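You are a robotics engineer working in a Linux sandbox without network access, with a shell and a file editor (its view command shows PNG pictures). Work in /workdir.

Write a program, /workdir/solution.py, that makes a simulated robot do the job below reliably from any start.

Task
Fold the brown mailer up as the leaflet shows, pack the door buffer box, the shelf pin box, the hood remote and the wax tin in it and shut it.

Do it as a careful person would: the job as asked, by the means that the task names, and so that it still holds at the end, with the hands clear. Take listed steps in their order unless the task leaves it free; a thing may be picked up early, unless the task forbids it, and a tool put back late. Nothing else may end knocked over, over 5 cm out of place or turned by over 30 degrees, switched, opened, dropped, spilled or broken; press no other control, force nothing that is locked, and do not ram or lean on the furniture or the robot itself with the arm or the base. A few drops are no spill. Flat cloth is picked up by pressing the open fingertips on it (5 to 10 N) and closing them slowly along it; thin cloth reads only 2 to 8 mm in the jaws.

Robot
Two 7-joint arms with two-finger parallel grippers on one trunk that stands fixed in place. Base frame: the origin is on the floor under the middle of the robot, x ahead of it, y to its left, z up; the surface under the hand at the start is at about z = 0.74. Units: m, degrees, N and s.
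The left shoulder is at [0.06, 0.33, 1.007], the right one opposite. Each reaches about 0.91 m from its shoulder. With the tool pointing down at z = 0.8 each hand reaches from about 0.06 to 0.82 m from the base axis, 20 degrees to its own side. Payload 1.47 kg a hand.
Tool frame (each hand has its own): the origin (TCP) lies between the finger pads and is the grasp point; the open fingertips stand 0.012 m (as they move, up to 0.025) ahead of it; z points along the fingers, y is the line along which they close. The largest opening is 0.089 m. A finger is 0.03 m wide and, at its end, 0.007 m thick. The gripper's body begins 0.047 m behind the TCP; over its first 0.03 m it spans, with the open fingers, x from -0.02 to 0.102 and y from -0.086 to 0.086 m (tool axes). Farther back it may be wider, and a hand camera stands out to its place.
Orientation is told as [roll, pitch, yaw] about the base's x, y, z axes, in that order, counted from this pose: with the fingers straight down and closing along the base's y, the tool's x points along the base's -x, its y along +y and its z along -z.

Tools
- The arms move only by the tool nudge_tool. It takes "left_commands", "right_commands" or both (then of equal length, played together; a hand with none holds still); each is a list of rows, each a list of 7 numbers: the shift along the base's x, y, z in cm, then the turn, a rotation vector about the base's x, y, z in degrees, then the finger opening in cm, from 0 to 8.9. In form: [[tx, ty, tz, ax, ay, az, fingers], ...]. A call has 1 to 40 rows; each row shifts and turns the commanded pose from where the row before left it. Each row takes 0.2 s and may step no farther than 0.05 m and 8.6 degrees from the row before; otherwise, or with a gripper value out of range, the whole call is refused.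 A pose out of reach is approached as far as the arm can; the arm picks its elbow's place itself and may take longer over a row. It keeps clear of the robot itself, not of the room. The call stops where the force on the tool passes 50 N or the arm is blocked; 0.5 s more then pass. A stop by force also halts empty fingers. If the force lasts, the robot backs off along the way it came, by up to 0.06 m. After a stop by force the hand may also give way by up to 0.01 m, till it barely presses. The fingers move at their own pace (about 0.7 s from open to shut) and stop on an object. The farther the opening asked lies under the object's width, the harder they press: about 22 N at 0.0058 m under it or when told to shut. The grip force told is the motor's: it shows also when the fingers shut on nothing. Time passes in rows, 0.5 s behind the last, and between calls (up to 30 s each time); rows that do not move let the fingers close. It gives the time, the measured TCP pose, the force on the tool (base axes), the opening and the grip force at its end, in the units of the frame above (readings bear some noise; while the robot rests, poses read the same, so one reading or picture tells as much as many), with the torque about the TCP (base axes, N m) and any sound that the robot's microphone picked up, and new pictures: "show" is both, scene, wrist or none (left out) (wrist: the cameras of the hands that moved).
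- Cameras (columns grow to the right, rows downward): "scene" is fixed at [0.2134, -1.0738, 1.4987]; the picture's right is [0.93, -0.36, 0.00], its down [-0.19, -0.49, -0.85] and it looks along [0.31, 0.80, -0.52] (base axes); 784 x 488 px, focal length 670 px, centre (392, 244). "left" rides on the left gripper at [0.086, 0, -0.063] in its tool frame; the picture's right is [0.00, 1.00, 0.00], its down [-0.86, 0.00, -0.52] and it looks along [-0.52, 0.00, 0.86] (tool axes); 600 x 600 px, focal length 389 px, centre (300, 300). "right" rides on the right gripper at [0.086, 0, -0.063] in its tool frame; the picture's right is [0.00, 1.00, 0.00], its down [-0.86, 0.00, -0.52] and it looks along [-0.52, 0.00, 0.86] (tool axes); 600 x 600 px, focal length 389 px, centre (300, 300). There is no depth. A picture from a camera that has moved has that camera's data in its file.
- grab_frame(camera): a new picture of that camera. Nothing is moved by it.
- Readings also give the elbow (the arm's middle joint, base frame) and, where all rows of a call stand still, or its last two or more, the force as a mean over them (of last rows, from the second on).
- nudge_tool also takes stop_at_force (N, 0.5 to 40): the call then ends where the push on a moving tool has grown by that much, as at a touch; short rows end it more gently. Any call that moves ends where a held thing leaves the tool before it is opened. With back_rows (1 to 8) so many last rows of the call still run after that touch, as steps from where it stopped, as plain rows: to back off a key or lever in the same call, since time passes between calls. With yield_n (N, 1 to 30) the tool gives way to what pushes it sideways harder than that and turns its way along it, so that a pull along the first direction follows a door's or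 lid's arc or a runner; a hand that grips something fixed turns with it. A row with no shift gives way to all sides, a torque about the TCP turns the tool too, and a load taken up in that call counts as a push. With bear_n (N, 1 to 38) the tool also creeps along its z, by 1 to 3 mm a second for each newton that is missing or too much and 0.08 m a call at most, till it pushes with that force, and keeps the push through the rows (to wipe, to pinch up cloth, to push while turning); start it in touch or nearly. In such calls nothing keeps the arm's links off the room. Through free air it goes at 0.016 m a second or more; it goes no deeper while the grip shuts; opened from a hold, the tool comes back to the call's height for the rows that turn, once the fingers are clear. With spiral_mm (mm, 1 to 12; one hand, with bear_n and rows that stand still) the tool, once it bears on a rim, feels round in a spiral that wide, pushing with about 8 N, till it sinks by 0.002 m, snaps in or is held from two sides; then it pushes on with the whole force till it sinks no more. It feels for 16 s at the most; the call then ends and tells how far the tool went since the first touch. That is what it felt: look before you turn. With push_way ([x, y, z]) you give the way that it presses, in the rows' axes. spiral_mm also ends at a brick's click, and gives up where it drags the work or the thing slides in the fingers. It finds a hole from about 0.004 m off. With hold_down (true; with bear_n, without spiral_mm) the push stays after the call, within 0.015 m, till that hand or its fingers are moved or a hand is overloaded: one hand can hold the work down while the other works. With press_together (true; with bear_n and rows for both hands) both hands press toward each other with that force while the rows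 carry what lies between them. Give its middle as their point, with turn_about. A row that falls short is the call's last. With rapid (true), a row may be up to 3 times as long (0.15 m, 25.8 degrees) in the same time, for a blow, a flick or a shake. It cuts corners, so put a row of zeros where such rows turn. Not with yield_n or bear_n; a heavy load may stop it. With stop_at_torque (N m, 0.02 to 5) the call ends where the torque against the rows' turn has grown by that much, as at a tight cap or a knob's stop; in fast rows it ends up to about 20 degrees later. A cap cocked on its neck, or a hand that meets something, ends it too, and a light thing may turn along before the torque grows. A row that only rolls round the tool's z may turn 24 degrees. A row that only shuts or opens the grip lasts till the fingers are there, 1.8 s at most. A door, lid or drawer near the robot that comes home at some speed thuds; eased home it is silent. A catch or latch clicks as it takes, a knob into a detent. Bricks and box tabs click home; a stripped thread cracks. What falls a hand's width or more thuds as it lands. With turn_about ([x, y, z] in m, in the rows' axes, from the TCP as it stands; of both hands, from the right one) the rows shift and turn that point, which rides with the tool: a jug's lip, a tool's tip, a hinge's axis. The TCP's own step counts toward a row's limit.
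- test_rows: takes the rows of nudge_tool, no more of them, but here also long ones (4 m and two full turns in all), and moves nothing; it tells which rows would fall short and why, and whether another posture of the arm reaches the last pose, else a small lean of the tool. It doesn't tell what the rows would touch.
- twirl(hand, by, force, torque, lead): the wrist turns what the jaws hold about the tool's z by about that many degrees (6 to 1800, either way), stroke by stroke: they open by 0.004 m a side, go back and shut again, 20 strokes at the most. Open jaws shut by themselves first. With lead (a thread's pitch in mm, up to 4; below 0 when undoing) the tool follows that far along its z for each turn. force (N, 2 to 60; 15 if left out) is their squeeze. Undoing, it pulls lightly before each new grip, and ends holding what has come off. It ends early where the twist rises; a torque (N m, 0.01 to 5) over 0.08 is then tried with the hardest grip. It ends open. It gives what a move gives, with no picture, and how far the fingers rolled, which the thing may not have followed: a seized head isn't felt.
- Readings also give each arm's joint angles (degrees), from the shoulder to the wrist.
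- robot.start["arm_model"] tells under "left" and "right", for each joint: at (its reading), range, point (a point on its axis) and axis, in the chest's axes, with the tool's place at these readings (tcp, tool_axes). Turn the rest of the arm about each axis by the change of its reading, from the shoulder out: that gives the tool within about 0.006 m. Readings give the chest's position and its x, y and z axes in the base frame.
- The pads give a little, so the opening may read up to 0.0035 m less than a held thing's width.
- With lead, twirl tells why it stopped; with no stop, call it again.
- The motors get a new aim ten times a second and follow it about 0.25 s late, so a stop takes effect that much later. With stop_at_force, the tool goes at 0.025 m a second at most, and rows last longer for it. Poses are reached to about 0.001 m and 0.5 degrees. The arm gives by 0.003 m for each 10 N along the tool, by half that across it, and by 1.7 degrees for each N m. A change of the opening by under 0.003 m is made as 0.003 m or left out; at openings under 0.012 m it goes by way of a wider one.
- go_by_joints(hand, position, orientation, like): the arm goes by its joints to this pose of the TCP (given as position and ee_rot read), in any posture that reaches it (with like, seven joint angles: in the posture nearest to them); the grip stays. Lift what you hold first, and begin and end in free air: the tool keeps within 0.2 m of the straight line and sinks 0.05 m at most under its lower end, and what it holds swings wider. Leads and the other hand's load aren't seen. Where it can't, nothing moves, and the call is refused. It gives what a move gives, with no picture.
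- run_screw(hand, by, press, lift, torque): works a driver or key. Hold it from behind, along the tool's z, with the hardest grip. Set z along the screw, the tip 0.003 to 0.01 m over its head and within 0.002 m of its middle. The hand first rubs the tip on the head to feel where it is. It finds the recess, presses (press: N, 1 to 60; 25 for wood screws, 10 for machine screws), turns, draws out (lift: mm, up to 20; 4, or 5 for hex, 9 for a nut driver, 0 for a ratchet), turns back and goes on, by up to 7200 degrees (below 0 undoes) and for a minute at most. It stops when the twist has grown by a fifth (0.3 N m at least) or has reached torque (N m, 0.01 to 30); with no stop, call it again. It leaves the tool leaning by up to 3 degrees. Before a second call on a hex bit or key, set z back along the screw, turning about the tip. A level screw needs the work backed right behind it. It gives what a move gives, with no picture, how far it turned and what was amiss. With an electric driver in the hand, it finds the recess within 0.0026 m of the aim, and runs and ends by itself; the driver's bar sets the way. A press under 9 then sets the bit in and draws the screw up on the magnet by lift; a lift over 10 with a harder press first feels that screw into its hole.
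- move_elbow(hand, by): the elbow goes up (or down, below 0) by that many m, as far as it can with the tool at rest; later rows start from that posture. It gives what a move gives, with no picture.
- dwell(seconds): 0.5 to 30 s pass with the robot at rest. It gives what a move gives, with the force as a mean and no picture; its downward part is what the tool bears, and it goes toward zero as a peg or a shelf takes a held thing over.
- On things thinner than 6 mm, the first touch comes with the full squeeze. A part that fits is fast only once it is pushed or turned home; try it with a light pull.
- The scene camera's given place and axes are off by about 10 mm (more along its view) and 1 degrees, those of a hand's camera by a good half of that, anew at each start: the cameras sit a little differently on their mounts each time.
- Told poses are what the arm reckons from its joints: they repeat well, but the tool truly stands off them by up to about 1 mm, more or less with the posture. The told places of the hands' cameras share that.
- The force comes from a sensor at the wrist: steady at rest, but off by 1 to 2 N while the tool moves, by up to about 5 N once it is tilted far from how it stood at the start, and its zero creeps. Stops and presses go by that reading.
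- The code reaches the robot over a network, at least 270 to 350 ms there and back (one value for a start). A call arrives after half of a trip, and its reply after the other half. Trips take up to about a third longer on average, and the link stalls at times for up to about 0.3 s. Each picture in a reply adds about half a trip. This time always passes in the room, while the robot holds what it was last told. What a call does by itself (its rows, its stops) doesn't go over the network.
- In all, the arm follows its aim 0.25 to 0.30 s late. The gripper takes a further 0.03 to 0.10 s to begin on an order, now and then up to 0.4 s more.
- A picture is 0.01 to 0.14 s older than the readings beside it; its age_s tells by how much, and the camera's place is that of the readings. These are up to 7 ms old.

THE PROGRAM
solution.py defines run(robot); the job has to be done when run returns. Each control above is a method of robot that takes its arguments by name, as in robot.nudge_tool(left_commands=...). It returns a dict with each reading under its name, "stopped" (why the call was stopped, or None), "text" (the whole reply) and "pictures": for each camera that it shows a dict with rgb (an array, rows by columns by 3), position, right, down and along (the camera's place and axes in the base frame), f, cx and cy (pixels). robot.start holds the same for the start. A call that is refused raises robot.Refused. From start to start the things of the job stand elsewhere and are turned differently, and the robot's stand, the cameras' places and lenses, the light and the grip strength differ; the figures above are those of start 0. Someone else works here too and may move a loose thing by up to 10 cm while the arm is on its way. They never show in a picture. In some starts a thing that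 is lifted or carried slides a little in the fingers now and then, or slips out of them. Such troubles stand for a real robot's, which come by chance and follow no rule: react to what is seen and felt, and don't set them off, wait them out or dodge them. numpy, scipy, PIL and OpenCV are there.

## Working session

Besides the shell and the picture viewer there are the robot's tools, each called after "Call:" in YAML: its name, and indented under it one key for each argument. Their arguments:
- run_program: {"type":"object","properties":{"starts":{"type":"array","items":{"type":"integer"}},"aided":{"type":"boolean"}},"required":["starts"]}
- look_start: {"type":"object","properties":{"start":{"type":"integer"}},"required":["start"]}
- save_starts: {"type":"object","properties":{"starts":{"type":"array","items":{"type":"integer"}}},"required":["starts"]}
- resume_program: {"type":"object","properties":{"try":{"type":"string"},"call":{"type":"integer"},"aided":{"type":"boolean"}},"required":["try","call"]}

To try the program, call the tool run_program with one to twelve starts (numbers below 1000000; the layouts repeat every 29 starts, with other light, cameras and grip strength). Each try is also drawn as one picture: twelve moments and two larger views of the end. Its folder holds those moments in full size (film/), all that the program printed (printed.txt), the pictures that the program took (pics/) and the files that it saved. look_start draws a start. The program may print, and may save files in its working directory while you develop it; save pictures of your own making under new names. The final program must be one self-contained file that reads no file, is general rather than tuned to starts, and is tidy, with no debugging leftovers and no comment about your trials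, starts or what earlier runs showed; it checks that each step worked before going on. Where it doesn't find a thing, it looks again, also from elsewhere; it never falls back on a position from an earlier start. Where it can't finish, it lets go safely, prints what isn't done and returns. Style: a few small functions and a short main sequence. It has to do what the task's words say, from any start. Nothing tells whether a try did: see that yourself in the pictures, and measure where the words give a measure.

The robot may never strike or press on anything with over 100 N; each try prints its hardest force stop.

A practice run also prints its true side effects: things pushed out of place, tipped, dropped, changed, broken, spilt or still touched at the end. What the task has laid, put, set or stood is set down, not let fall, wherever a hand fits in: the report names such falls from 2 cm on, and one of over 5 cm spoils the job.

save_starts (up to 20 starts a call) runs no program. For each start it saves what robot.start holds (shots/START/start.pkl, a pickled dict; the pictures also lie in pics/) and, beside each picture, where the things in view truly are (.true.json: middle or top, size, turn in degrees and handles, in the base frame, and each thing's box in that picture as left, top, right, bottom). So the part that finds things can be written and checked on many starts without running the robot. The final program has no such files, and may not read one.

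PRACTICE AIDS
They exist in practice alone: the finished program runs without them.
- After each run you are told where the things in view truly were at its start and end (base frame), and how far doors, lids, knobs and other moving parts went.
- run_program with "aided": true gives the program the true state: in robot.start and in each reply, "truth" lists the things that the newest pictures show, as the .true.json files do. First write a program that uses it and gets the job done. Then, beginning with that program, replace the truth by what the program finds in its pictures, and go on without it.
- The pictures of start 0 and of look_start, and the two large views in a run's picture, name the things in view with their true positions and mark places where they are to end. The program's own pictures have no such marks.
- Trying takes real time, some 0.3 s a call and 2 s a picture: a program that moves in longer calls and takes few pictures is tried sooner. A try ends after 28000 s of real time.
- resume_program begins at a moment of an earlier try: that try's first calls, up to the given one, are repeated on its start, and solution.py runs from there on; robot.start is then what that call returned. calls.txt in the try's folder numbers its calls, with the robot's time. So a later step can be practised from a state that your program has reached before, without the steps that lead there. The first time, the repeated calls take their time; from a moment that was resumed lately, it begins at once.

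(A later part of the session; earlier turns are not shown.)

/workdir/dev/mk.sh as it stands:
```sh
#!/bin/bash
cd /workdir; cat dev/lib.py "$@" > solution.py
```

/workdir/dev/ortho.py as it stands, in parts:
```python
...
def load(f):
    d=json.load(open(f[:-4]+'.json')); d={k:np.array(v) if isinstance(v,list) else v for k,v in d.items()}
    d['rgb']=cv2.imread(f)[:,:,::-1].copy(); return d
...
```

View /workdir/dev/leaf.png

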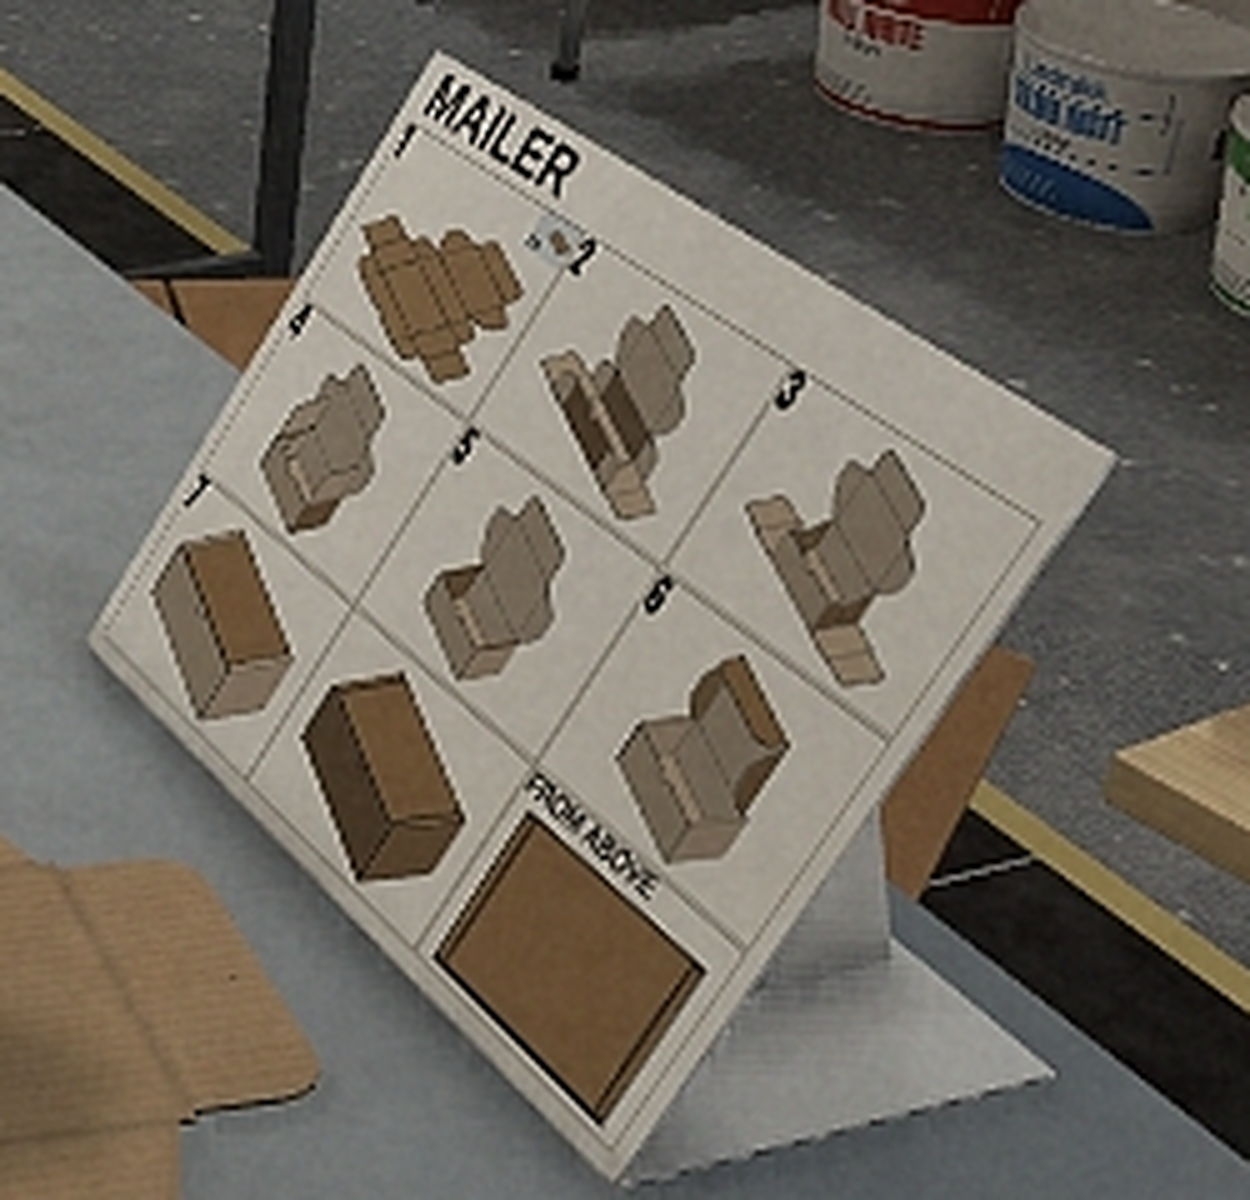

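View /workdir/start0/pics/000_right.png

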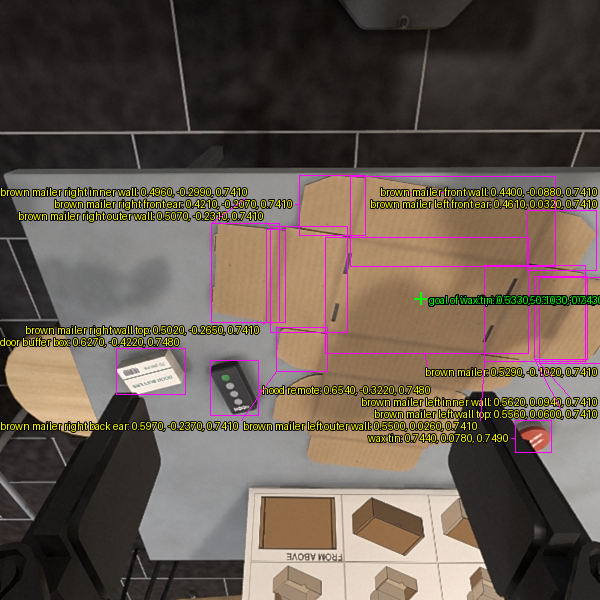

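```bash
cd /workdir; python - <<'E'
import json
t=json.load(open('shots/9/pics/000_scene.true.json'))
for x in t['things']:
    if 'mailer' in x['name']: print({k:v for k,v in x.items() if k not in('box','moves','shut_open')})
E
cat runs/016_start9/printed.txt; cat runs/013_start9/calls.txt | cut -c1-150; ls runs/016_start9 runs/016_start9/film
```

```text
{'name': 'brown mailer', 'centre': [0.575, 0.005, 0.741], 'size': [0.196, 0.118, 0.003], 'yaw': -93.0, 'tilt': 0, 'foot_top_z': [0.74, 0.743]}
{'name': 'brown mailer inside', 'top': [0.579, 0.005, 0.743], 'size': [0.152, 0.091], 'yaw': -93.0}
{'name': 'brown mailer right front ear', 'centre': [0.479, -0.111, 0.741], 'handles': [[0.482, -0.132, 0.741]], 'axis': [-1.0, 0.06, 0.0], 'pivot': [0.479, -0.085, 0.741], 'now': -0.0}
{'name': 'brown mailer right inner wall', 'centre': [0.564, -0.194, 0.741], 'handles': [[0.562, -0.217, 0.741]], 'axis': [-1.0, 0.06, 0.0], 'pivot': [0.565, -0.163, 0.741], 'now': 0.0}
{'name': 'brown mailer right wall top', 'centre': [0.566, -0.16, 0.741], 'axis': [-1.0, 0.06, 0.0], 'pivot': [0.566, -0.156, 0.741], 'now': 0.0}
{'name': 'brown mailer left front ear', 'centre': [0.493, 0.131, 0.741], 'handles': [[0.498, 0.151, 0.741]], 'axis': [1.0, -0.06, 0.0], 'pivot': [0.49, 0.105, 0.741], 'now': -0.0}
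{'name': 'brown mailer right outer wall', 'centre': [0.568, -0.125, 0.741], 'axis': [-1.0, 0.06, 0.0], 'pivot': [0.569, -0.093, 0.741], 'now': -0.0}
{'name': 'brown mailer left inner wall', 'centre': [0.587, 0.204, 0.741], 'handles': [[0.588, 0.227, 0.741]], 'axis': [1.0, -0.06, 0.0], 'pivot': [0.585, 0.173, 0.741], 'now': 0.0}
{'name': 'brown mailer left wall top', 'centre': [0.585, 0.169, 0.741], 'axis': [1.0, -0.06, 0.0], 'pivot': [0.585, 0.166, 0.741], 'now': 0.0}
{'name': 'brown mailer left outer wall', 'centre': [0.583, 0.135, 0.741], 'axis': [1.0, -0.06, 0.0], 'pivot': [0.581, 0.103, 0.741], 'now': -0.0}
{'name': 'brown mailer right back ear', 'centre': [0.657, -0.121, 0.741], 'handles': [[0.652, -0.142, 0.741]], 'axis': [-1.0, 0.06, 0.0], 'pivot': [0.661, -0.095, 0.741], 'now': 0.0}
{'name': 'brown mailer front wall', 'centre': [0.485, 0.01, 0.741], 'axis': [0.06, 1.0, 0.0], 'pivot': [0.516, 0.008, 0.741], 'now': 0.0}
45 50.8 [-4.2  1.1  1. ]
rel 29.0 [0.1 0.  0.2]
75 79.0 [-4. -0.  1.]
rel 39.6 [0.1 0.  0.2]
90 97.1 [-3.8 -0.3 -1.6]
rel 49.7 [ 0.  -0.4  0. ]
105 110.7 [-4.1 -0.2 -1.3]
rel 58.0 [0.  0.  0.1]
120 123.9 [-4.3 -0.4  0.5]
rel 66.4 [ 0.  -0.2 -0.1]
135 137.0 [-6.9 -1.3  3.4]
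rel 75.1 [-0.1 -0.  -0.3]
1 1.4 s nudge_tool
2 4.9 s go_by_joints
3 10.7 s go_by_joints
4 12.2 s nudge_tool
5 14.4 s nudge_tool
6 17.1 s nudge_tool
7 18.4 s nudge_tool
8 20.0 s nudge_tool
9 21.1 s nudge_tool
10 23.5 s nudge_tool
11 27.4 s nudge_tool
12 29.1 s nudge_tool
13 31.3 s nudge_tool
14 33.0 s nudge_tool
15 34.5 s nudge_tool
16 35.8 s nudge_tool
17 36.1 s grab_frame
18 37.5 s nudge_tool
19 37.9 s grab_frame
20 39.3 s nudge_tool
21 39.6 s grab_frame
22 41.3 s nudge_tool
23 41.6 s grab_frame
24 43.5 s nudge_tool
25 43.8 s grab_frame
26 45.6 s nudge_tool
27 46.0 s grab_frame
28 48.2 s nudge_tool
29 48.5 s grab_frame
runs/016_start9:
calls.txt
film
film.png
pics
printed.txt
solution.py

runs/016_start9/film:
00_48s.png
01_53s.png
02_61s.png
03_69s.png
04_78s.png
05_84s.png
06_89s.png
07_95s.png
08_101s.png
09_107s.png
10_114s.png
11_114s.png
```

```bash
cd /workdir; cat > dev/kin.py <<'E'
import numpy as np, pickle
from scipy.spatial.transform import Rotation as Rot
from scipy.optimize import least_squares
np.set_printoptions(precision=3, suppress=True, linewidth=200)
S=pickle.load(open('/workdir/shots/0/start.pkl','rb')); AM=S['arm_model']; CH=np.array([0,0,1.007])
def model(h):
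    m=AM[h]; J=m['joints']
    return (np.array([j['at'] for j in J]),np.array([j['range'] for j in J]),np.array([j['point'] for j in J]),np.array([j['axis'] for j in J]),np.array(m['tcp']),np.array(m['tool_axes']).T)
def fk(h,q,pts=False):
    at,rg,P,A,tcp,T=M[h]; R=np.eye(3); t=np.zeros(3); out=[]
    for i in range(7):
        out.append(R@P[i]+t+CH)
        Q=Rot.from_rotvec(A[i]/np.linalg.norm(A[i])*np.radians(q[i]-at[i])).as_matrix()
        t=t+R@(P[i]-Q@P[i]); R=R@Q
    return (R@tcp+t+CH,R@T,np.array(out)) if pts else (R@tcp+t+CH,R@T)
def ik(h,p,R,q0,wt=1e-4):
    rg=M[h][1]; q0=np.clip(np.array(q0,float),rg[:,0]+1,rg[:,1]-1)
    def f(q):
        a,B=fk(h,q); return np.r_[(a-p)*10,Rot.from_matrix(B@R.T).as_rotvec(),wt*(q-q0)]
    r=least_squares(f,q0,bounds=(rg[:,0],rg[:,1])); return r.x,np.linalg.norm(r.fun[:3])*100,np.degrees(np.linalg.norm(r.fun[3:6]))
if __name__=='__main__':
    print(AM['left'])
    print(AM['right'])
else:
    M={h:model(h) for h in ('left','right')}
E
python dev/kin.py
```

```text
{'at': [50.75, -9.5, -21.57, 115.86, -3.6, 73.03, -149.43], 'range': [[-175.0, 175.0], [-116.0, 118.0], [-175.0, 175.0], [-3.0, 181.0], [-175.0, 175.0], [-95.0, 178.0], [-175.0, 175.0]], 'point': [[0.06, 0.33, 0.0], [0.06, 0.33, 0.0], [0.0294, 0.3675, 0.289], [0.0748, 0.3424, 0.297], [0.379, 0.1689, 0.271], [0.379, 0.1689, 0.271], [0.4444, 0.1302, 0.174]], 'axis': [[0.0, 0.0, -1.0], [0.7743, 0.6328, 0.0], [0.1045, -0.1278, -0.9863], [0.4907, 0.8692, -0.0607], [-0.824, 0.4855, 0.2921], [0.5075, 0.8617, -0.0007], [0.0005, 0.0005, 1.0]], 'slides': [False, False, False, False, False, False, False], 'tcp': [0.4443, 0.1302, 0.0242], 'tool_axes': [[-1.0, -0.0012, 0.0005], [-0.0012, 1.0, -0.0005], [-0.0005, -0.0005, -1.0]]}
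{'at': [75.87, -39.32, -44.29, 126.21, -26.41, 84.78, -138.57], 'range': [[-175.0, 175.0], [-116.0, 118.0], [-175.0, 175.0], [-3.0, 181.0], [-175.0, 175.0], [-95.0, 178.0], [-175.0, 175.0]], 'point': [[0.06, -0.33, 0.0], [0.06, -0.33, 0.0], [0.0147, -0.51, 0.2267], [0.0573, -0.4908, 0.2505], [0.3406, -0.2868, 0.2885], [0.3406, -0.2868, 0.2885], [0.3977, -0.2365, 0.1915]], 'axis': [[0.0, 0.0, 1.0], [-0.9698, 0.2441, 0.0], [-0.1546, -0.6144, 0.7737], [-0.5624, 0.6986, 0.4424], [0.7468, 0.6588, -0.091], [-0.6616, 0.7499, -0.0005], [0.0003, -0.0004, -1.0]], 'slides': [False, False, False, False, False, False, False], 'tcp': [0.3977, -0.2366, 0.0417], 'tool_axes': [[-1.0, 0.0002, -0.0003], [0.0002, 1.0, -0.0004], [0.0003, -0.0004, -1.0]]}
```

```bash
cd /workdir; python - <<'E'
s=open('dev/kin.py').read()
s=s.replace("m=AM[h]; J=m['joints']\n    return (np.array([j['at'] for j in J]),np.array([j['range'] for j in J]),np.array([j['point'] for j in J]),np.array([j['axis'] for j in J]),np.array(m['tcp']),np.array(m['tool_axes']).T)",
"m=AM[h]\n    return tuple(np.array(m[k]) for k in ('at','range','point','axis','tcp'))+(np.array(m['tool_axes']).T,)")
s=s[:s.index("if __name__")]+"M={h:model(h) for h in ('left','right')}\n"
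open('dev/kin.py','w').write(s)
E
cat > dev/lib.py <<'E'
import numpy as np, cv2, json, pickle
from scipy.spatial.transform import Rotation as Rot
np.set_printoptions(precision=1, suppress=True, linewidth=200)
R0 = np.diag([-1.0, 1.0, -1.0])
L, R_ = 1, -1
NAME = {1: 'left', -1: 'right'}
TABLE = 740.0
def sin(a): return np.sin(np.radians(a))
def cos(a): return np.cos(np.radians(a))
def rot(axis, deg):
    a = np.asarray({'x':(1,0,0),'y':(0,1,0),'z':(0,0,1)}[axis] if isinstance(axis,str) else axis, float)
    return Rot.from_rotvec(a/np.linalg.norm(a)*np.radians(deg)).as_matrix()
def ee(r): return Rot.from_euler('xyz', r, degrees=True).as_matrix() @ R0
def rpy(R): return Rot.from_matrix(R @ R0).as_euler('xyz', degrees=True).tolist()
def rv(R): return np.degrees(Rot.from_matrix(R).as_rotvec())
def tiplen(w): return np.sqrt(55**2-(w/2-9)**2)-29.9
def att(cam, lean=0, toward=0):
    """tool attitude: camera at azimuth cam, body leaning by lean toward azimuth toward"""
    return rot((-sin(toward), cos(toward), 0), lean) @ rot('z', cam-180) @ R0
class Frame:
    def __init__(s, x, y, yaw, z=TABLE): s.o=np.array([x,y,z],float); s.yaw=yaw; s.R=rot('z',yaw)
    def P(s, p): return s.o+s.R@np.asarray(p,float)
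    def inv(s, p): return s.R.T@(np.asarray(p)-s.o)
    def pose(s, p, A, w=0, finger=None):
        """TCP pose that puts the fingertips' middle (or the pad edge of the finger lying in direction `finger`) at p"""
        off=np.array([0,0,tiplen(w)])
        if finger is not None: off[1]=w/2*np.sign(A[:,1]@np.asarray(finger,float))
        return s.P(np.asarray(p,float)-A@off), s.R@A, w
    def __repr__(s): return f'F({s.o[0]:.1f},{s.o[1]:.1f},{s.yaw:.1f})'
class Bot:
    def __init__(s, robot):
        s.r = robot; s.last = robot.start; s.cmd = {}; s.truth=robot.start.get('truth')
        for h in (1,-1): s.cmd[h] = [*s.meas(h), min(s.width(h),89)]
    def get(s,h,k): return np.array(s.last[NAME[h]+'_'+k])
    def meas(s, h): return s.get(h,'position')*1000, ee(s.get(h,'ee_rot'))
    def width(s,h): return float(s.get(h,'width'))*1000
    def force(s,h): return s.get(h,'contact_force')
    def tip(s,h):
        p,R=s.meas(h); return p+R[:,2]*tiplen(s.width(h))
    def sync(s, h): s.cmd[h][:2] = s.meas(h)
    def shifted(s,h,d,w=None): return s.cmd[h][0]+np.asarray(d,float), s.cmd[h][1], s.cmd[h][2] if w is None else w
    def dense(s, h, way, step, turn):
        p,R,w = s.cmd[h]; out=[]
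        for q,Q,v in way:
            q = p if q is None else np.asarray(q,float); Q = R if Q is None else Q; v = w if v is None else v
            r = rv(Q@R.T); n = max(1,int(np.ceil(max(np.linalg.norm(q-p)/step, np.linalg.norm(r)/turn)-1e-6)))
            for i in range(1,n+1):
                out.append((p+(q-p)*i/n, Rot.from_rotvec(np.radians(r)*i/n).as_matrix()@R, w+(v-w)*i/n))
            p,R,w=q,Q,v
        return out
    def go(s, ways, step=35, turn=7.0, **kw):
        D = {h:s.dense(h,w,step,turn) for h,w in ways.items()}
        n = max(map(len,D.values()))
        for h in D: D[h] += [D[h][-1]]*(n-len(D[h]))
        for i in range(0,n,40):
            args={}
            for h in D:
                rows=[]; p,R,w = s.cmd[h]
                for q,Q,v in D[h][i:i+40]:
                    rows.append([*((q-p)/10).tolist(), *rv(Q@R.T).tolist(), float(np.clip(v/10,0,8.9))]); p,R,w=q,Q,v
                s.cmd[h]=[p,R,w]; args[NAME[h]+'_commands']=rows
            s.last = s.r.nudge_tool(**args, **kw)
            s.extra(kw)
            for h in D:
                p,R=s.meas(h); e=np.linalg.norm(p-s.cmd[h][0]); a=np.linalg.norm(rv(R@s.cmd[h][1].T))
                if (e>14 or a>4) and not s.last['stopped'] and 'bear_n' not in kw: print('OFF',NAME[h],round(e,1),round(a,1),s.get(h,'joint angles')); s.sync(h)
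            if s.last['stopped'] or 'bear_n' in kw or 'yield_n' in kw:
                for h in D: s.sync(h)
            if s.last['stopped']: break
        return s.last
    def mv(s,h,*way,**kw): return s.go({h:list(way)},**kw)
    def extra(s,kw={}):
        for l in s.last['text'].split('\n'):
            if l and not l.startswith(('t:','left_','right_','chest','pictures')) and 'joints allow' not in l and 'changed by as much' not in l: print('  >',l[:220])
    def jump(s,h,pose,like=None):
        kw={} if like is None else dict(like=list(map(float,like)))
        if abs(s.cmd[h][2]-pose[2])>1: s.mv(h,(None,None,pose[2]))
        s.last=s.r.go_by_joints(hand=NAME[h],position=(pose[0]/1000).tolist(),orientation=rpy(pose[1]),**kw); s.extra(); s.sync(h)
    def rep(s,F,tag='',hands=(1,-1),q=False):
        print(tag,*[f"|{NAME[h][0]} {F.inv(s.tip(h))} F{F.R.T@s.force(h)} w{s.width(h):.0f}"+(f" q{s.get(h,'joint angles').round().astype(int)}" if q else '') for h in hands])
    def pic(s,cam):
        r=s.r.grab_frame(camera=NAME.get(cam,cam)); s.truth=r.get('truth'); return r['pictures'][NAME.get(cam,cam)]
    def ang(s,cams=('scene',),tag='',only=None):
        T={}
        for c in cams: s.pic(c); T.update(things(s.truth))
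        a={''.join(w[0] for w in k.split())+('i' if k.endswith('wing') else ''):round(t['now']) for k,t in T.items() if 'now' in t}
        m=T.get('brown mailer')
        print(tag,' '.join(f'{k}={v}' for k,v in sorted(a.items()) if (v and not only) or (only and k in only)), m and (tframe(T),m['tilt'],m['centre'][2])); s.T=T; return a
def things(tr):
    if isinstance(tr,dict) and 'things' not in tr: return tr
    tr = tr['things'] if isinstance(tr,dict) else tr
    return {t['name'].replace('brown mailer ',''):t for t in tr}
def tframe(tr):
    T=things(tr); m=T['brown mailer']; yaw=m['yaw']+90
    for a,b_ in (('left inner wall','right inner wall'),('left outer wall','right outer wall')):
        if a in T and b_ in T and abs(T['left outer wall']['now'] if 'left outer wall' in T else 0)<999:
            d=np.array(T[a]['pivot'])-np.array(T[b_]['pivot']); yaw=np.degrees(np.arctan2(d[1],d[0]))-90; break
    return Frame(m['centre'][0]*1000,m['centre'][1]*1000,(yaw+180)%360-180)
E
cat > /tmp/t.py <<'E'
import sys; sys.path.insert(0,'/workdir/dev')
from kin import *; from lib import *
np.set_printoptions(precision=0)
F=Frame(520,0,0)
for name,pose in dict(drag=F.pose((0,-110,0),att(180)),drag2=F.pose((0,-110,0),att(-90)),wing=F.pose((225,-105,0),att(-90,4,0),60,(1,0,0)),wingend=F.pose((-100,-105,40),att(-90,4,0),60,(1,0,0)),front=F.pose((-121,-30,0),att(-90,4,180),60,(-1,0,0)),side=F.pose((0,-228,0),att(180,4,-90),60,(0,-1,0)),side2=F.pose((0,-40,64),att(180,4,-90),0),hold=F.pose((0,-50,3),att(-90,25,-90)),hold2=F.pose((0,-20,3),att(90,40,-90))).items():
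    for q0 in ([40,10,-20,90,0,80,0],[70,-10,-50,100,-20,80,0]):
        q0=list(q0); best=None
        for j7 in (-130,0,130):
            q0[6]=j7; r=ik('right',pose[0]/1000,pose[1],q0,wt=3e-4)
            if best is None or r[1]+r[2]<best[1]+best[2]-0.2: best=r
        print(name,best[0],round(best[1],1),round(best[2],1),fk('right',best[0],True)[2][3]*1000)
E
python /tmp/t.py
```

```text
drag [  33.   26.   -8.  119.    6.   35. -159.] 0.0 0.0 [ 210. -240. 1247.]
drag [  47.   28.  -22.  119.   17.   36. -166.] 0.0 0.0 [ 197. -212. 1244.]
drag2 [ 61.  32. -37. 118.  30.  39.  95.] 0.0 0.0 [ 179. -178. 1233.]
drag2 [ 68.  36. -45. 117.  38.  42.  90.] 0.0 0.0 [ 168. -157. 1224.]
wing [ 28.  68. -23.  47.  23.  72. 100.] 0.1 0.1 [ 325. -211. 1073.]
wing [ 30.  69. -28.  47.  29.  73.  99.] 0.1 0.1 [ 323. -205. 1070.]
wingend [ 55.   6. -21. 140.   7.  38. 117.] 0.0 0.1 [ 122. -275. 1293.]
wingend [ 87.  10. -53. 139.  17.  39. 111.] 0.0 0.1 [ 106. -250. 1290.]
front [ 81.  26. -40. 129.  28.  30. 110.] 0.0 0.1 [ 118. -171. 1252.]
front [ 89.  30. -48. 129.  37.  33. 104.] 0.0 0.1 [ 101. -153. 1243.]
side [  22.   21.   -7.  128.   12.   31. -175.] 0.0 0.1 [ 206. -278. 1261.]
side [  22.   21.   -7.  128.   12.   31. -175.] 0.0 0.1 [ 206. -277. 1261.]
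side2 [  39.   23.   -8.  112.    9.   44. -156.] 0.0 0.0 [ 190. -236. 1257.]
side2 [  54.   25.  -25.  112.   19.   45. -162.] 0.0 0.0 [ 174. -209. 1254.]
hold [ 43.  29. -19. 119.  59.  37.  67.] 0.0 0.0 [ 205. -217. 1241.]
hold [  42.   55.  -40.   89. -110.  -60. -119.] 0.0 0.1 [ 279. -180. 1142.]
hold2 [  33.   31.  -11.  118.   77.   43. -131.] 0.0 0.1 [ 228. -232. 1233.]
hold2 [  49.   34.  -30.  118.   84.   51. -132.] 0.0 0.1 [ 211. -193. 1224.]
```

```bash
cd /workdir; cat > dev/steps.py <<'E'
SHOULDER = lambda h: np.array([60.0, 330.0*h, 1007.0])
def like(j7): return [45, 25, -20, 115, 15, 40, j7]
def touch(b, h, F, p, A, w=0, finger=None):
    """lower the hand from 8 mm over p till it touches; gives the height of the touch"""
    p=np.asarray(p,float)
    b.mv(h, F.pose(p+[0,0,6],A,w,finger))
    b.mv(h, F.pose(p-[0,0,8],A,w,finger), step=1.5, stop_at_force=2.5)
    return F.inv(b.tip(h))[2]
def bear(b, hands, force):
    for i in range(4):
        ways={}
        for h in hands:
            f=b.force(h); miss=force-f[2]
            if abs(miss)>0.15*force:
                out=(b.cmd[h][0]-SHOULDER(h))*[1,1,0]; out/=np.linalg.norm(out)
                ways[h]=[b.shifted(h,-0.28*miss*out+[0,0,-0.3*miss]+0.3*f*[1,1,0])]
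        if not ways: break
        b.go(ways,step=3)
E
cat > dev/e.py <<'E'
def run(robot):
    b=Bot(robot); F=tframe(robot.start['truth']); print(F)
    G=Frame(515,0,0)
    for h in (1,-1): b.jump(h,F.pose((0,h*130,150),att(h*90)),like(100))
    b.go({h:[F.pose((0,h*110,20),att(h*90))] for h in (1,-1)})
    for h in (1,-1): print(touch(b,h,F,(0,h*110,3),att(h*90)))
    b.rep(F,'touch',q=True)
    bear(b,(1,-1),8); b.rep(F,'bear')
    b.go({h:[(G.P(F.inv(b.cmd[h][0])),G.R@F.R.T@b.cmd[h][1],None)] for h in (1,-1)},step=8); b.rep(G,'moved')
    b.go({h:[b.shifted(h,(0,0,60))] for h in (1,-1)}); b.ang((1,-1))
    F=G
    b.go({1:[F.pose((-10,40,30),att(90),70)],-1:[F.pose((225,-105,60),att(-90,4,0),60,(1,0,0))]})
    print(touch(b,1,F,(-10,40,3),att(90),70))
    for f in (6,12,20):
        bear(b,(1,),f); b.rep(F,'hold',q=True)
    b.ang((1,-1))
E
dev/mk.sh dev/steps.py dev/e.py
```

```text
(no output)
```

Call:
run_program:
  starts: [9]
  aided: true

```text
start 9: the program ran to its end; ended at 53 s after 34 calls; force stops 0; side effects: wb box is still touched; wb box front is still touched; picture: runs/017_start9/film.png
truly, at the start (base frame, m): brown mailer middle [0.575, 0.005, 0.741], turned -93.0 degrees; door buffer box middle [0.558, -0.285, 0.748], turned -85.0 degrees; brown mailer inside top [0.579, 0.005, 0.743], turned -93.0 degrees; shelf pin box middle [0.52, 0.307, 0.749], turned -121.0 degrees; hood remote middle [0.719, -0.296, 0.748], turned -163.0 degrees; wax tin middle [0.716, 0.243, 0.749], turned 23.0 degrees; brown mailer right front ear middle [0.479, -0.111, 0.741], turned to -0.0 degrees (shut 90.0, open 0.0); brown mailer right inner wall middle [0.564, -0.194, 0.741], turned to 0.0 degrees (shut 90.0, open 0.0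); brown mailer right wall top middle [0.566, -0.16, 0.741], turned to 0.0 degrees (shut 90.0, open 0.0); brown mailer left front ear middle [0.493, 0.131, 0.741], turned to -0.0 degrees (shut 90.0, open 0.0); brown mailer right outer wall middle [0.568, -0.125, 0.741], turned to -0.0 degrees (shut 90.0, open 0.0); brown mailer left inner wall middle [0.587, 0.204, 0.741], turned to 0.0 degrees (shut 90.0, open 0.0); brown mailer left wall top middle [0.585, 0.169, 0.741], turned to 0.0 degrees (shut 90.0, open 0.0); brown mailer left outer wall middle [0.583, 0.135, 0.741], turned to -0.0 degrees (shut 90.0, open 0.0); brown mailer right back ear middle [0.657, -0.121, 0.741], turned to 0.0 degrees (shut 90.0, open 0.0); brown mailer front wall middle [0.485, 0.01, 0.741], turned to 0.0 degrees (shut 90.0, open 0.0)
truly, at the end (base frame, m): brown mailer middle [0.527, 0.001, 0.741], turned -91.0 degrees; door buffer box middle [0.558, -0.285, 0.748], turned -85.0 degrees; brown mailer inside top [0.531, 0.001, 0.743], turned -91.0 degrees; shelf pin box middle [0.52, 0.307, 0.749], turned -121.0 degrees; hood remote middle [0.719, -0.296, 0.748], turned -163.0 degrees; wax tin middle [0.716, 0.243, 0.749], turned 23.0 degrees; brown mailer front wall middle [0.437, 0.003, 0.741], turned to -0.0 degrees (shut 90.0, open 0.0); brown mailer right lid wing middle [0.704, -0.113, 0.742], turned to 0.0 degrees (shut 90.0, open 0.0); brown mailer left outer wall middle [0.53, 0.131, 0.741], turned to 0.0 degrees (shut 90.0, open 0.0); brown mailer left front ear middle [0.44, 0.124, 0.742], turned to 0.0 degrees (shut 90.0, open 0.0); brown mailer back wall middle [0.617, -0.001, 0.741], turned to -0.0 degrees (shut 90.0, open 0.0); brown mailer right back ear middle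 [0.613, -0.122, 0.742], turned to 0.0 degrees (shut 90.0, open 0.0); brown mailer left wall top middle [0.531, 0.166, 0.742], turned to 0.1 degrees (shut 90.0, open 0.0); brown mailer lid middle [0.706, -0.003, 0.741], turned to 0.0 degrees (shut 90.0, open 0.0); brown mailer left back ear middle [0.619, 0.12, 0.742], turned to 0.0 degrees (shut 90.0, open 0.0); brown mailer tuck flap middle [0.791, -0.005, 0.741], turned to -0.0 degrees (shut 90.0, open 0.0)
truly, parts that move: brown mailer right front ear turns from 90 (shut) to 0 (open) degrees: -0 at the start, -0 to -0 on the way, 0 at the end; brown mailer right inner wall turns from 90 (shut) to 0 (open) degrees: 0 at the start, 0 to 0 on the way, 0 at the end; brown mailer right wall top turns from 90 (shut) to 0 (open) degrees: 0 at the start, 0 to 0 on the way, 0 at the end; brown mailer left front ear turns from 90 (shut) to 0 (open) degrees: -0 at the start, -0 to -0 on the way, 0 at the end; brown mailer right outer wall turns from 90 (shut) to 0 (open) degrees: -0 at the start, -0 to -0 on the way, -0 at the end; brown mailer left inner wall turns from 90 (shut) to 0 (open) degrees: 0 at the start, 0 to 0 on the way, -0 at the end; brown mailer left wall top turns from 90 (shut) to 0 (open) degrees: 0 at the start, 0 to 0.1 on the way, 0.1 at the end; brown mailer left outer wall turns from 90 (shut) to 0 (open) degrees: -0 at the start, -0 to -0 on the way, 0 at the end
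F(575.0,5.0,-3.4)
2.6415456362623218
3.2413601349977625
touch |l [  0.6 110.    2.7] F[-0.1 -0.1  0.5] w0 q[ 29  34  -7 106   6  41 105] |r [  -0.5 -110.2    3.2] F[ 0.1 -0.1  0.4] w0 q[ 29  32  -6 108   5  40 114]
bear |l [ -0.6 110.4   2.7] F[ 0.9 -0.2  6.9] w0 |r [  -1.5 -110.4    3.1] F[2.1 1.3 6.4] w0
moved |l [  1.8 111.8   2.4] F[3.7 1.3 6.5] w0 |r [  -1.5 -112.1    2.7] F[ 1.1 -0.6  7.6] w0
  (F(527.0,1.0,-1.4), 0, 0.742)
2.833545014153401
hold |l [-11.3  40.5   2.8] F[-0.3 -0.5  5.9] w71 q[ 39  29  -6 115   5  36 120] |r [ 195.2 -104.7   62.2] F[-0.2  0.1  0. ] w60 q[ 21  60  -6  48   6  76 106]
hold |l [-12.1  40.6   2.6] F[-0.5  0.8 13.3] w71 q[ 40  29  -7 115   5  36 120] |r [ 195.1 -104.7   62.3] F[0.  0.1 0. ] w60 q[ 21  60  -6  48   6  76 106]
OFF left 14.2 0.8 [ 39.7  28.8  -6.6 115.7   5.2  34.9 119.9]
hold |l [-13.   40.4   2.1] F[ 1.  -1.1 19.1] w73 q[ 40  29  -7 116   5  34 120] |r [ 195.1 -104.8   62.3] F[0.  0.1 0.1] w60 q[ 21  60  -6  48   6  76 106]
  (F(527.0,1.0,-1.0), 0, 0.741)
```

```bash
cd /workdir; python - <<'E'
s=open('dev/lib.py').read()
s=s.replace("if (e>14 or a>4) and not s.last['stopped'] and 'bear_n' not in kw:","if (e>5+np.linalg.norm(s.force(h)) or a>4) and not s.last['stopped'] and 'bear_n' not in kw:")
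open('dev/lib.py','w').write(s)
E
cat >> dev/steps.py <<'E'
def hold(b,h,F,p,A,w,force):
    touch(b,h,F,p,A,w); bear(b,(h,),force)
def unhold(b,h,up=40):
    p,R=b.meas(h); b.mv(h,(p+[0,0,3],None,None),(p+[0,0,up],None,None),step=10)
def drag(b,F,G):
    b.go({h:[F.pose((0,h*110,20),att(h*90))] for h in (1,-1)})
    for h in (1,-1): touch(b,h,F,(0,h*110,3),att(h*90))
    bear(b,(1,-1),8)
    b.go({h:[(G.P(F.inv(b.cmd[h][0])),G.R@F.R.T@b.cmd[h][1],None)] for h in (1,-1)},step=5); b.rep(G,'moved')
    b.go({h:[(b.meas(h)[0]+[0,0,3],None,None),(b.meas(h)[0]+[0,0,60],None,None)] for h in (1,-1)},step=10)
def azi(a): return np.array([cos(a),sin(a),0.0])
def catch(b,h,F,edge,out,cam,N):
    """pad against the card's edge; out = azimuth from hinge to edge; gives commanded pad point"""
    o=azi(out); A=att(cam,6,out); e=np.array([*edge,0.0])
    touch(b,h,F,e+7*o,A,60,o)
    z=F.inv(b.tip(h))[2]-30*sin(6)-1.5; z=max(z,-4)
    p=e-2*o+[0,0,z]
    b.mv(h,F.pose(e+7*o+[0,0,z],A,60,o))
    for i in range(5):
        b.mv(h,F.pose(p,A,60,o),step=1.5)
        f=F.R.T@b.force(h); n=f@o-0.6*f[2]
        if n>N-1: break
        p=p-o*np.clip((N-n)*0.8,2,5)
    print('catch',i,p-e,f,F.inv(b.tip(h))+30*o-e)
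    return p
def arc(F,hinge,out,cam,pts,w=60):
    """pts: (angle, radius, extra push, drop, lean)"""
    o=azi(out)
    return [F.pose(np.array([*hinge,0.0])+o*(r*cos(a)-push)+[0,0,r*sin(a)-drop],att(cam,lean,out),w,o) for a,r,push,drop,lean in pts]
E
cat > dev/e.py <<'E'
def run(robot):
    b=Bot(robot); F=tframe(robot.start['truth']); print(F)
    G=Frame(515,0,0)
    for h in (1,-1): b.jump(h,F.pose((0,h*130,150),att(h*90)),like(100))
    for i in range(2):
        drag(b,F,G); b.ang((1,-1)); F=tframe(b.T)
    print('CALL A')
    b.go({1:[F.pose((0,45,30),att(90),60)],-1:[F.pose((232,-105,60),att(-90,6,0),60,(1,0,0))]})
    hold(b,1,F,(0,45,3),att(90),60,18)
    p=catch(b,-1,F,(225,-107),0,-90,4); pre=225-p[0]; b.rep(F)
    I=np.interp
    def pts(angs): return [(a,I(a,[45,70],[166,150]),I(a,[0,40,70],[pre,pre-2,-2]),I(a,[0,70,120,170],[-p[2],0,0,-3]),6) for a in angs]
    for a0,a1 in ((1,5),(6,20),(25,50),(55,75),(80,100)):
        b.mv(-1,*arc(F,(59,-107),0,-90,pts(np.linspace(a0,a1,6))),step=8); b.rep(F,a1); b.ang((1,),only=('bw','l','rlwi','tf'))
    b.mv(-1,*arc(F,(59,-107),0,-90,pts(np.linspace(95,45,8))),step=15); b.ang((1,-1,'scene'))
    unhold(b,1); b.mv(1,F.pose((0,195,30),att(90),70)); hold(b,1,F,(0,195,3),att(90),70,18)
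    for a0,a1 in ((50,100),(105,140),(145,160),(163,170)):
        b.mv(-1,*arc(F,(59,-107),0,-90,pts(np.linspace(a0,a1,8))),step=12); b.rep(F,a1); b.ang((1,),only=('bw','l','rlwi','tf'))
    b.mv(-1,*arc(F,(59,-107),0,-90,pts(np.linspace(165,75,12))),step=25); b.ang((1,-1,'scene'))
E
dev/mk.sh dev/steps.py dev/e.py
```

```text
(no output)
```

Call:
run_program:
  starts: [9]
  aided: true

```text
start 9: the program ran to its end; ended at 130 s after 77 calls; force stops 0; side effects: wb box left inner is still touched; picture: runs/018_start9/film.png
truly, at the start (base frame, m): brown mailer middle [0.575, 0.005, 0.741], turned -93.0 degrees; door buffer box middle [0.558, -0.285, 0.748], turned -85.0 degrees; brown mailer inside top [0.579, 0.005, 0.743], turned -93.0 degrees; shelf pin box middle [0.52, 0.307, 0.749], turned -121.0 degrees; hood remote middle [0.719, -0.296, 0.748], turned -163.0 degrees; wax tin middle [0.716, 0.243, 0.749], turned 23.0 degrees; brown mailer right front ear middle [0.479, -0.111, 0.741], turned to -0.0 degrees (shut 90.0, open 0.0); brown mailer right inner wall middle [0.564, -0.194, 0.741], turned to 0.0 degrees (shut 90.0, open 0.0); brown mailer right wall top middle [0.566, -0.16, 0.741], turned to 0.0 degrees (shut 90.0, open 0.0); brown mailer left front ear middle [0.493, 0.131, 0.741], turned to -0.0 degrees (shut 90.0, open 0.0); brown mailer right outer wall middle [0.568, -0.125, 0.741], turned to -0.0 degrees (shut 90.0, open 0.0); brown mailer left inner wall middle [0.587, 0.204, 0.741], turned to 0.0 degrees (shut 90.0, open 0.0); brown mailer left wall top middle [0.585, 0.169, 0.741], turned to 0.0 degrees (shut 90.0, open 0.0); brown mailer left outer wall middle [0.583, 0.135, 0.741], turned to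 -0.0 degrees (shut 90.0, open 0.0); brown mailer right back ear middle [0.657, -0.121, 0.741], turned to 0.0 degrees (shut 90.0, open 0.0); brown mailer front wall middle [0.485, 0.01, 0.741], turned to 0.0 degrees (shut 90.0, open 0.0)
truly, at the end (base frame, m): brown mailer middle [0.507, 0.002, 0.742], turned -91.0 degrees; door buffer box middle [0.558, -0.285, 0.748], turned -85.0 degrees; brown mailer inside top [0.511, 0.002, 0.743], turned -91.0 degrees; shelf pin box middle [0.52, 0.307, 0.749], turned -121.0 degrees; hood remote middle [0.719, -0.296, 0.748], turned -163.0 degrees; wax tin middle [0.716, 0.243, 0.749], turned 23.0 degrees; brown mailer left inner wall middle [0.512, 0.201, 0.741], turned to 0.1 degrees (shut 90.0, open 0.0); brown mailer left wall top middle [0.512, 0.167, 0.741], turned to -0.1 degrees (shut 90.0, open 0.0); brown mailer left outer wall middle [0.511, 0.132, 0.741], turned to -0.0 degrees (shut 90.0, open 0.0); brown mailer left back ear middle [0.6, 0.121, 0.742], turned to -0.0 degrees (shut 90.0, open 0.0); brown mailer left front ear middle [0.421, 0.126, 0.742], turned to 0.0 degrees (shut 90.0, open 0.0); brown mailer right back ear middle [0.593, -0.121, 0.742], turned to -0.0 degrees (shut 90.0, open 0.0); brown mailer right outer wall middle [0.504, -0.128, 0.742], turned to -0.0 degrees (shut 90.0, open 0.0); brown mailer right lid wing middle [0.685, -0.113, 0.742], turned to 0.4 degrees (shut 90.0, open 0.0); brown mailer right wall top middle [0.503, -0.163, 0.742], turned to 0.0 degrees (shut 90.0, open 0.0); brown mailer left lid wing middle [0.69, 0.108, 0.742], turned to -0.0 degrees (shut 90.0, open 0.0)
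truly, parts that move: brown mailer right front ear turns from 90 (shut) to 0 (open) degrees: -0 at the start, -0 to -0 on the way, 0 at the end; brown mailer right inner wall turns from 90 (shut) to 0 (open) degrees: 0 at the start, 0 to 0 on the way, -0 at the end; brown mailer right wall top turns from 90 (shut) to 0 (open) degrees: 0 at the start, 0 to 0.1 on the way, 0 at the end; brown mailer left front ear turns from 90 (shut) to 0 (open) degrees: -0 at the start, -0 to -0 on the way, 0 at the end; brown mailer right outer wall turns from 90 (shut) to 0 (open) degrees: -0 at the start, -0 to -0 on the way, -0 at the end; brown mailer left inner wall turns from 90 (shut) to 0 (open) degrees: 0 at the start, 0 to 0.1 on the way, 0.1 at the end; brown mailer left wall top turns from 90 (shut) to 0 (open) degrees: 0 at the start, -0.1 to 0.1 on the way, -0.1 at the end; brown mailer left outer wall turns from 90 (shut) to 0 (open) degrees: -0 at the start, -0 to -0 on the way, -0 at the end
F(575.0,5.0,-3.4)
moved |l [  1.4 111.4   2.5] F[3.9 1.3 6.6] w0 |r [  -1.  -111.9    2.8] F[ 0.1 -1.3  8.7] w0
  (F(526.0,1.0,-1.5), 0, 0.742)
moved |l [ -0.8 110.4   2.8] F[3.3 0.4 6.2] w0 |r [  -0.  -110.7    3. ] F[2.9 0.3 7.2] w0
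  (F(517.0,0.0,-0.5), 0, 0.742)
CALL A
catch 3 [-8.   0.  -0.3] [ 4.3 -2.   1.8] [-5.5 -2.4  3.8]
 |l [-4.5 46.8  3.1] F[-1.4  1.3  4.6] w60 |r [ 189.5 -109.4    3.8] F[ 4.3 -2.   1.8] w61
5 |l [-4.5 46.6  3.1] F[-1.4  1.2  4.5] w60 |r [ 186.8 -109.8   15.2] F[ 3.3 -2.1 -0.3] w60
 bw=3 l=2 rlwi=0 tf=0 (F(508.0,2.0,-2.0), 0, 0.741)
20 |l [-4.2 46.5  3.1] F[-1.1  0.8  4.1] w60 |r [ 177.6 -107.1   58.8] F[ 0.  -0.2 -0.1] w60
 bw=0 l=0 rlwi=0 tf=1 (F(508.0,2.0,-1.0), 0, 0.741)
50 |l [-4.2 46.5  3.1] F[-1.2  0.7  4.1] w60 |r [ 130.1 -107.8  128. ] F[ 0.1 -0.2 -0.1] w60
 bw=0 rlwi=0 (F(508.0,2.0,-1.5), 0, 0.741)
75 |l [-4.2 46.4  3.1] F[-1.1  0.8  4.3] w60 |r [  70.1 -107.8  146.9] F[ 0.  -0.2  0.1] w60
 bw=0 l=0 (F(508.0,2.0,-1.5), 0, 0.741)
100 |l [-4.2 46.4  3.1] F[-1.   0.7  3.8] w60 |r [   5.1 -108.4  150.3] F[-0.   0.1  0.1] w60
 bw=0 l=0 (F(508.0,2.0,-1.5), 0, 0.741)
  (F(508.0,2.0,-1.5), 0, 0.741)
OFF left 12.2 1.3 [ 39.2  24.   -7.6 112.4   4.4  42.7 118.6]
100 |l [ -3.3 195.1   2.5] F[ 1.8 -1.5 14.6] w72 |r [   4.5 -108.3  150.4] F[-0.1 -0.2 -0.1] w60
  (F(507.0,2.0,-1.5), 0, 0.742)
140 |l [ -3.3 195.1   2.5] F[ 1.7 -1.4 14.8] w72 |r [ -83.5 -108.2  100.3] F[-0.1 -0.2 -0.3] w60
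  (F(507.0,2.0,-1.5), 0, 0.742)
160 |l [ -3.3 195.1   2.5] F[ 1.6 -1.4 15.2] w72 |r [-109.9 -108.2   56.2] F[-0.1 -0.1 -0.1] w60
  (F(507.0,2.0,-1.5), 0, 0.742)
170 |l [ -3.3 195.1   2.5] F[ 1.8 -1.4 14.8] w72 |r [-116.7 -108.8   31.3] F[-0.2 -0.3 -0.2] w60
  (F(507.0,2.0,-1.5), 0, 0.742)
  (F(507.0,2.0,-1.5), 0, 0.742)
```

```bash
cd /workdir; sed -n 20,42p runs/018_start9/calls.txt | tr '\n' ';'; cat > dev/e.py <<'E'
def run(robot):
    b=Bot(robot); F=Frame(517,0,-0.5)
    b.go({1:[F.pose((0,45,30),att(90),60)],-1:[F.pose((232,-105,60),att(-90,6,0),60,(1,0,0))]})
    touch(b,1,F,(0,45,3),att(90),60)
    def row(d,n=1,**k):
        r=robot.nudge_tool(left_commands=[[d[0]/10/n,d[1]/10/n,d[2]/10/n,0,0,0,6.0]]*n,**k); b.last=r; b.extra(); b.rep(F,str(d),(1,))
    for i in range(4): row((0,0,-2))
    row((0,0,0)); row((0,0,0))
    b.last=robot.nudge_tool(right_commands=[[0,0,1,0,0,0,6.0]]); b.rep(F,'other',(1,))
    row((-3,2,0)); row((-3,2,0)); row((0,0,0))
    b.last=robot.nudge_tool(right_commands=[[0,0,1,0,0,0,6.0]]); b.rep(F,'other',(1,))
    row((0,0,-2)); row((0,0,0)); row((0,0,20),4)
    touch(b,1,F,(0,45,3),att(90),60)
    row((-5,3,-7),3); row((0,0,0)); row((0,0,-1));row((0,0,-1))
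    b.last=robot.nudge_tool(right_commands=[[0,0,1,0,0,0,6.0]]); b.rep(F,'other',(1,))
E
dev/mk.sh dev/steps.py dev/e.py
```

```text
20 39.7 s nudge_tool;21 40.8 s nudge_tool;22 42.9 s nudge_tool;23 44.1 s nudge_tool;24 45.2 s nudge_tool;25 46.3 s nudge_tool;26 47.8 s nudge_tool;27 50.1 s nudge_tool;28 50.5 s grab_frame;29 51.0 s grab_frame;30 53.6 s nudge_tool;31 54.7 s nudge_tool;32 56.9 s nudge_tool;33 59.0 s nudge_tool;34 60.3 s nudge_tool;35 61.4 s nudge_tool;36 63.1 s nudge_tool;37 64.6 s nudge_tool;38 66.5 s nudge_tool;39 67.6 s nudge_tool;40 69.7 s nudge_tool;41 71.0 s nudge_tool;42 72.3 s nudge_tool;
```

Call:
resume_program:
  try: "runs/018_start9"
  call: 29
  aided: true

```text
start 9: the program ran to its end; ended at 84 s after 24 calls; force stops 0; side effects: wb box is still touched; picture: runs/019_start9/film.png
truly, at the start (base frame, m): brown mailer middle [0.575, 0.005, 0.741], turned -93.0 degrees; door buffer box middle [0.558, -0.285, 0.748], turned -85.0 degrees; brown mailer inside top [0.579, 0.005, 0.743], turned -93.0 degrees; shelf pin box middle [0.52, 0.307, 0.749], turned -121.0 degrees; hood remote middle [0.719, -0.296, 0.748], turned -163.0 degrees; wax tin middle [0.716, 0.243, 0.749], turned 23.0 degrees; brown mailer right front ear middle [0.479, -0.111, 0.741], turned to -0.0 degrees (shut 90.0, open 0.0); brown mailer right inner wall middle [0.564, -0.194, 0.741], turned to 0.0 degrees (shut 90.0, open 0.0); brown mailer right wall top middle [0.566, -0.16, 0.741], turned to 0.0 degrees (shut 90.0, open 0.0); brown mailer left front ear middle [0.493, 0.131, 0.741], turned to -0.0 degrees (shut 90.0, open 0.0); brown mailer right outer wall middle [0.568, -0.125, 0.741], turned to -0.0 degrees (shut 90.0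, open 0.0); brown mailer left inner wall middle [0.587, 0.204, 0.741], turned to 0.0 degrees (shut 90.0, open 0.0); brown mailer left wall top middle [0.585, 0.169, 0.741], turned to 0.0 degrees (shut 90.0, open 0.0); brown mailer left outer wall middle [0.583, 0.135, 0.741], turned to -0.0 degrees (shut 90.0, open 0.0); brown mailer right back ear middle [0.657, -0.121, 0.741], turned to 0.0 degrees (shut 90.0, open 0.0); brown mailer front wall middle [0.485, 0.01, 0.741], turned to 0.0 degrees (shut 90.0, open 0.0)
truly, at the end (base frame, m): brown mailer middle [0.513, 0.003, 0.741], turned -91.0 degrees; door buffer box middle [0.558, -0.285, 0.748], turned -85.0 degrees; brown mailer inside top [0.517, 0.002, 0.743], turned -91.0 degrees; shelf pin box middle [0.52, 0.307, 0.749], turned -121.0 degrees; hood remote middle [0.719, -0.296, 0.748], turned -163.0 degrees; wax tin middle [0.716, 0.243, 0.749], turned 23.0 degrees; brown mailer left outer wall middle [0.514, 0.133, 0.742], turned to 0.0 degrees (shut 90.0, open 0.0); brown mailer front wall middle [0.423, 0.003, 0.742], turned to 0.0 degrees (shut 90.0, open 0.0); brown mailer back wall middle [0.604, 0.002, 0.741], turned to -0.0 degrees (shut 90.0, open 0.0); brown mailer right lid wing middle [0.692, -0.109, 0.742], turned to 0.0 degrees (shut 90.0, open 0.0); brown mailer left front ear middle [0.425, 0.125, 0.742], turned to 0.0 degrees (shut 90.0, open 0.0); brown mailer left back ear middle [0.603, 0.123, 0.742], turned to 0.0 degrees (shut 90.0, open 0.0); brown mailer left wall top middle [0.515, 0.167, 0.742], turned to 0.1 degrees (shut 90.0, open 0.0); brown mailer left inner wall middle [0.515, 0.202, 0.742], turned to -0.0 degrees (shut 90.0, open 0.0); brown mailer lid middle [0.693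, 0.001, 0.741], turned to 0.0 degrees (shut 90.0, open 0.0); brown mailer right back ear middle [0.601, -0.119, 0.742], turned to 0.0 degrees (shut 90.0, open 0.0)
truly, parts that move: brown mailer right front ear turns from 90 (shut) to 0 (open) degrees: -0 at the start, -0 to -0 on the way, 0 at the end; brown mailer right inner wall turns from 90 (shut) to 0 (open) degrees: 0 at the start, 0 to 0 on the way, 0 at the end; brown mailer right wall top turns from 90 (shut) to 0 (open) degrees: 0 at the start, 0 to 0.1 on the way, 0.1 at the end; brown mailer left front ear turns from 90 (shut) to 0 (open) degrees: -0 at the start, -0 to -0 on the way, 0 at the end; brown mailer right outer wall turns from 90 (shut) to 0 (open) degrees: -0 at the start, -0 to -0 on the way, 0 at the end; brown mailer left inner wall turns from 90 (shut) to 0 (open) degrees: 0 at the start, 0 to 0 on the way, -0 at the end; brown mailer left wall top turns from 90 (shut) to 0 (open) degrees: 0 at the start, 0 to 0.1 on the way, 0.1 at the end; brown mailer left outer wall turns from 90 (shut) to 0 (open) degrees: -0 at the start, -0 to -0 on the way, 0 at the end
(0, 0, -2) |l [ 0.7 44.6  3. ] F[-0.9  0.8  3.2] w60
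(0, 0, -2) |l [ 0.7 44.6  2.9] F[-1.6  0.7  6.5] w60
(0, 0, -2) |l [ 0.9 44.7  2.7] F[-2.7  1.7 10. ] w61
(0, 0, -2) |l [ 1.2 44.7  2.6] F[-3.5  2.1 12.2] w62
(0, 0, 0) |l [ 1.2 44.7  2.6] F[-3.5  2.1 12.2] w62
(0, 0, 0) |l [ 1.2 44.7  2.6] F[-3.5  2.1 12.2] w62
other |l [ 1.2 44.7  2.6] F[-3.5  2.1 12.2] w62
(-3, 2, 0) |l [ 0.4 44.8  2.8] F[-0.1 -0.   9.8] w62
(-3, 2, 0) |l [-1.8 45.3  2.5] F[ 2.2 -2.7  8. ] w62
(0, 0, 0) |l [-2.  45.3  2.4] F[ 2.2 -2.9  8. ] w62
other |l [-2.  45.3  2.4] F[ 1.9 -2.7  8.2] w62
(0, 0, -2) |l [-2.2 45.3  2.3] F[ 0.2 -1.7 11.8] w62
(0, 0, 0) |l [-2.2 45.3  2.3] F[ 0.1 -1.6 11.9] w62
  > stopped in row 4 (left hand): the held thing left the tool; the commanded pose is now the measured one
(0, 0, 20) |l [-6.2 49.  11.1] F[-0.4 -0.  -0.4] w60
OFF left 11.0 0.2 [ 38.4  27.5  -6.9 113.8   5.2  39.2 117.8]
(-5, 3, -7) |l [-4.1 47.   2.6] F[ 1.8 -1.6  8.8] w61
(0, 0, 0) |l [-4.1 47.   2.6] F[ 1.9 -1.5  8.7] w61
(0, 0, -1) |l [-4.2 47.   2.6] F[ 1.9 -1.5  8.8] w61
(0, 0, -1) |l [-4.2 47.   2.5] F[ 0.5 -0.1 11.4] w61
other |l [-4.2 47.   2.5] F[ 0.3  0.  11.5] w61
```

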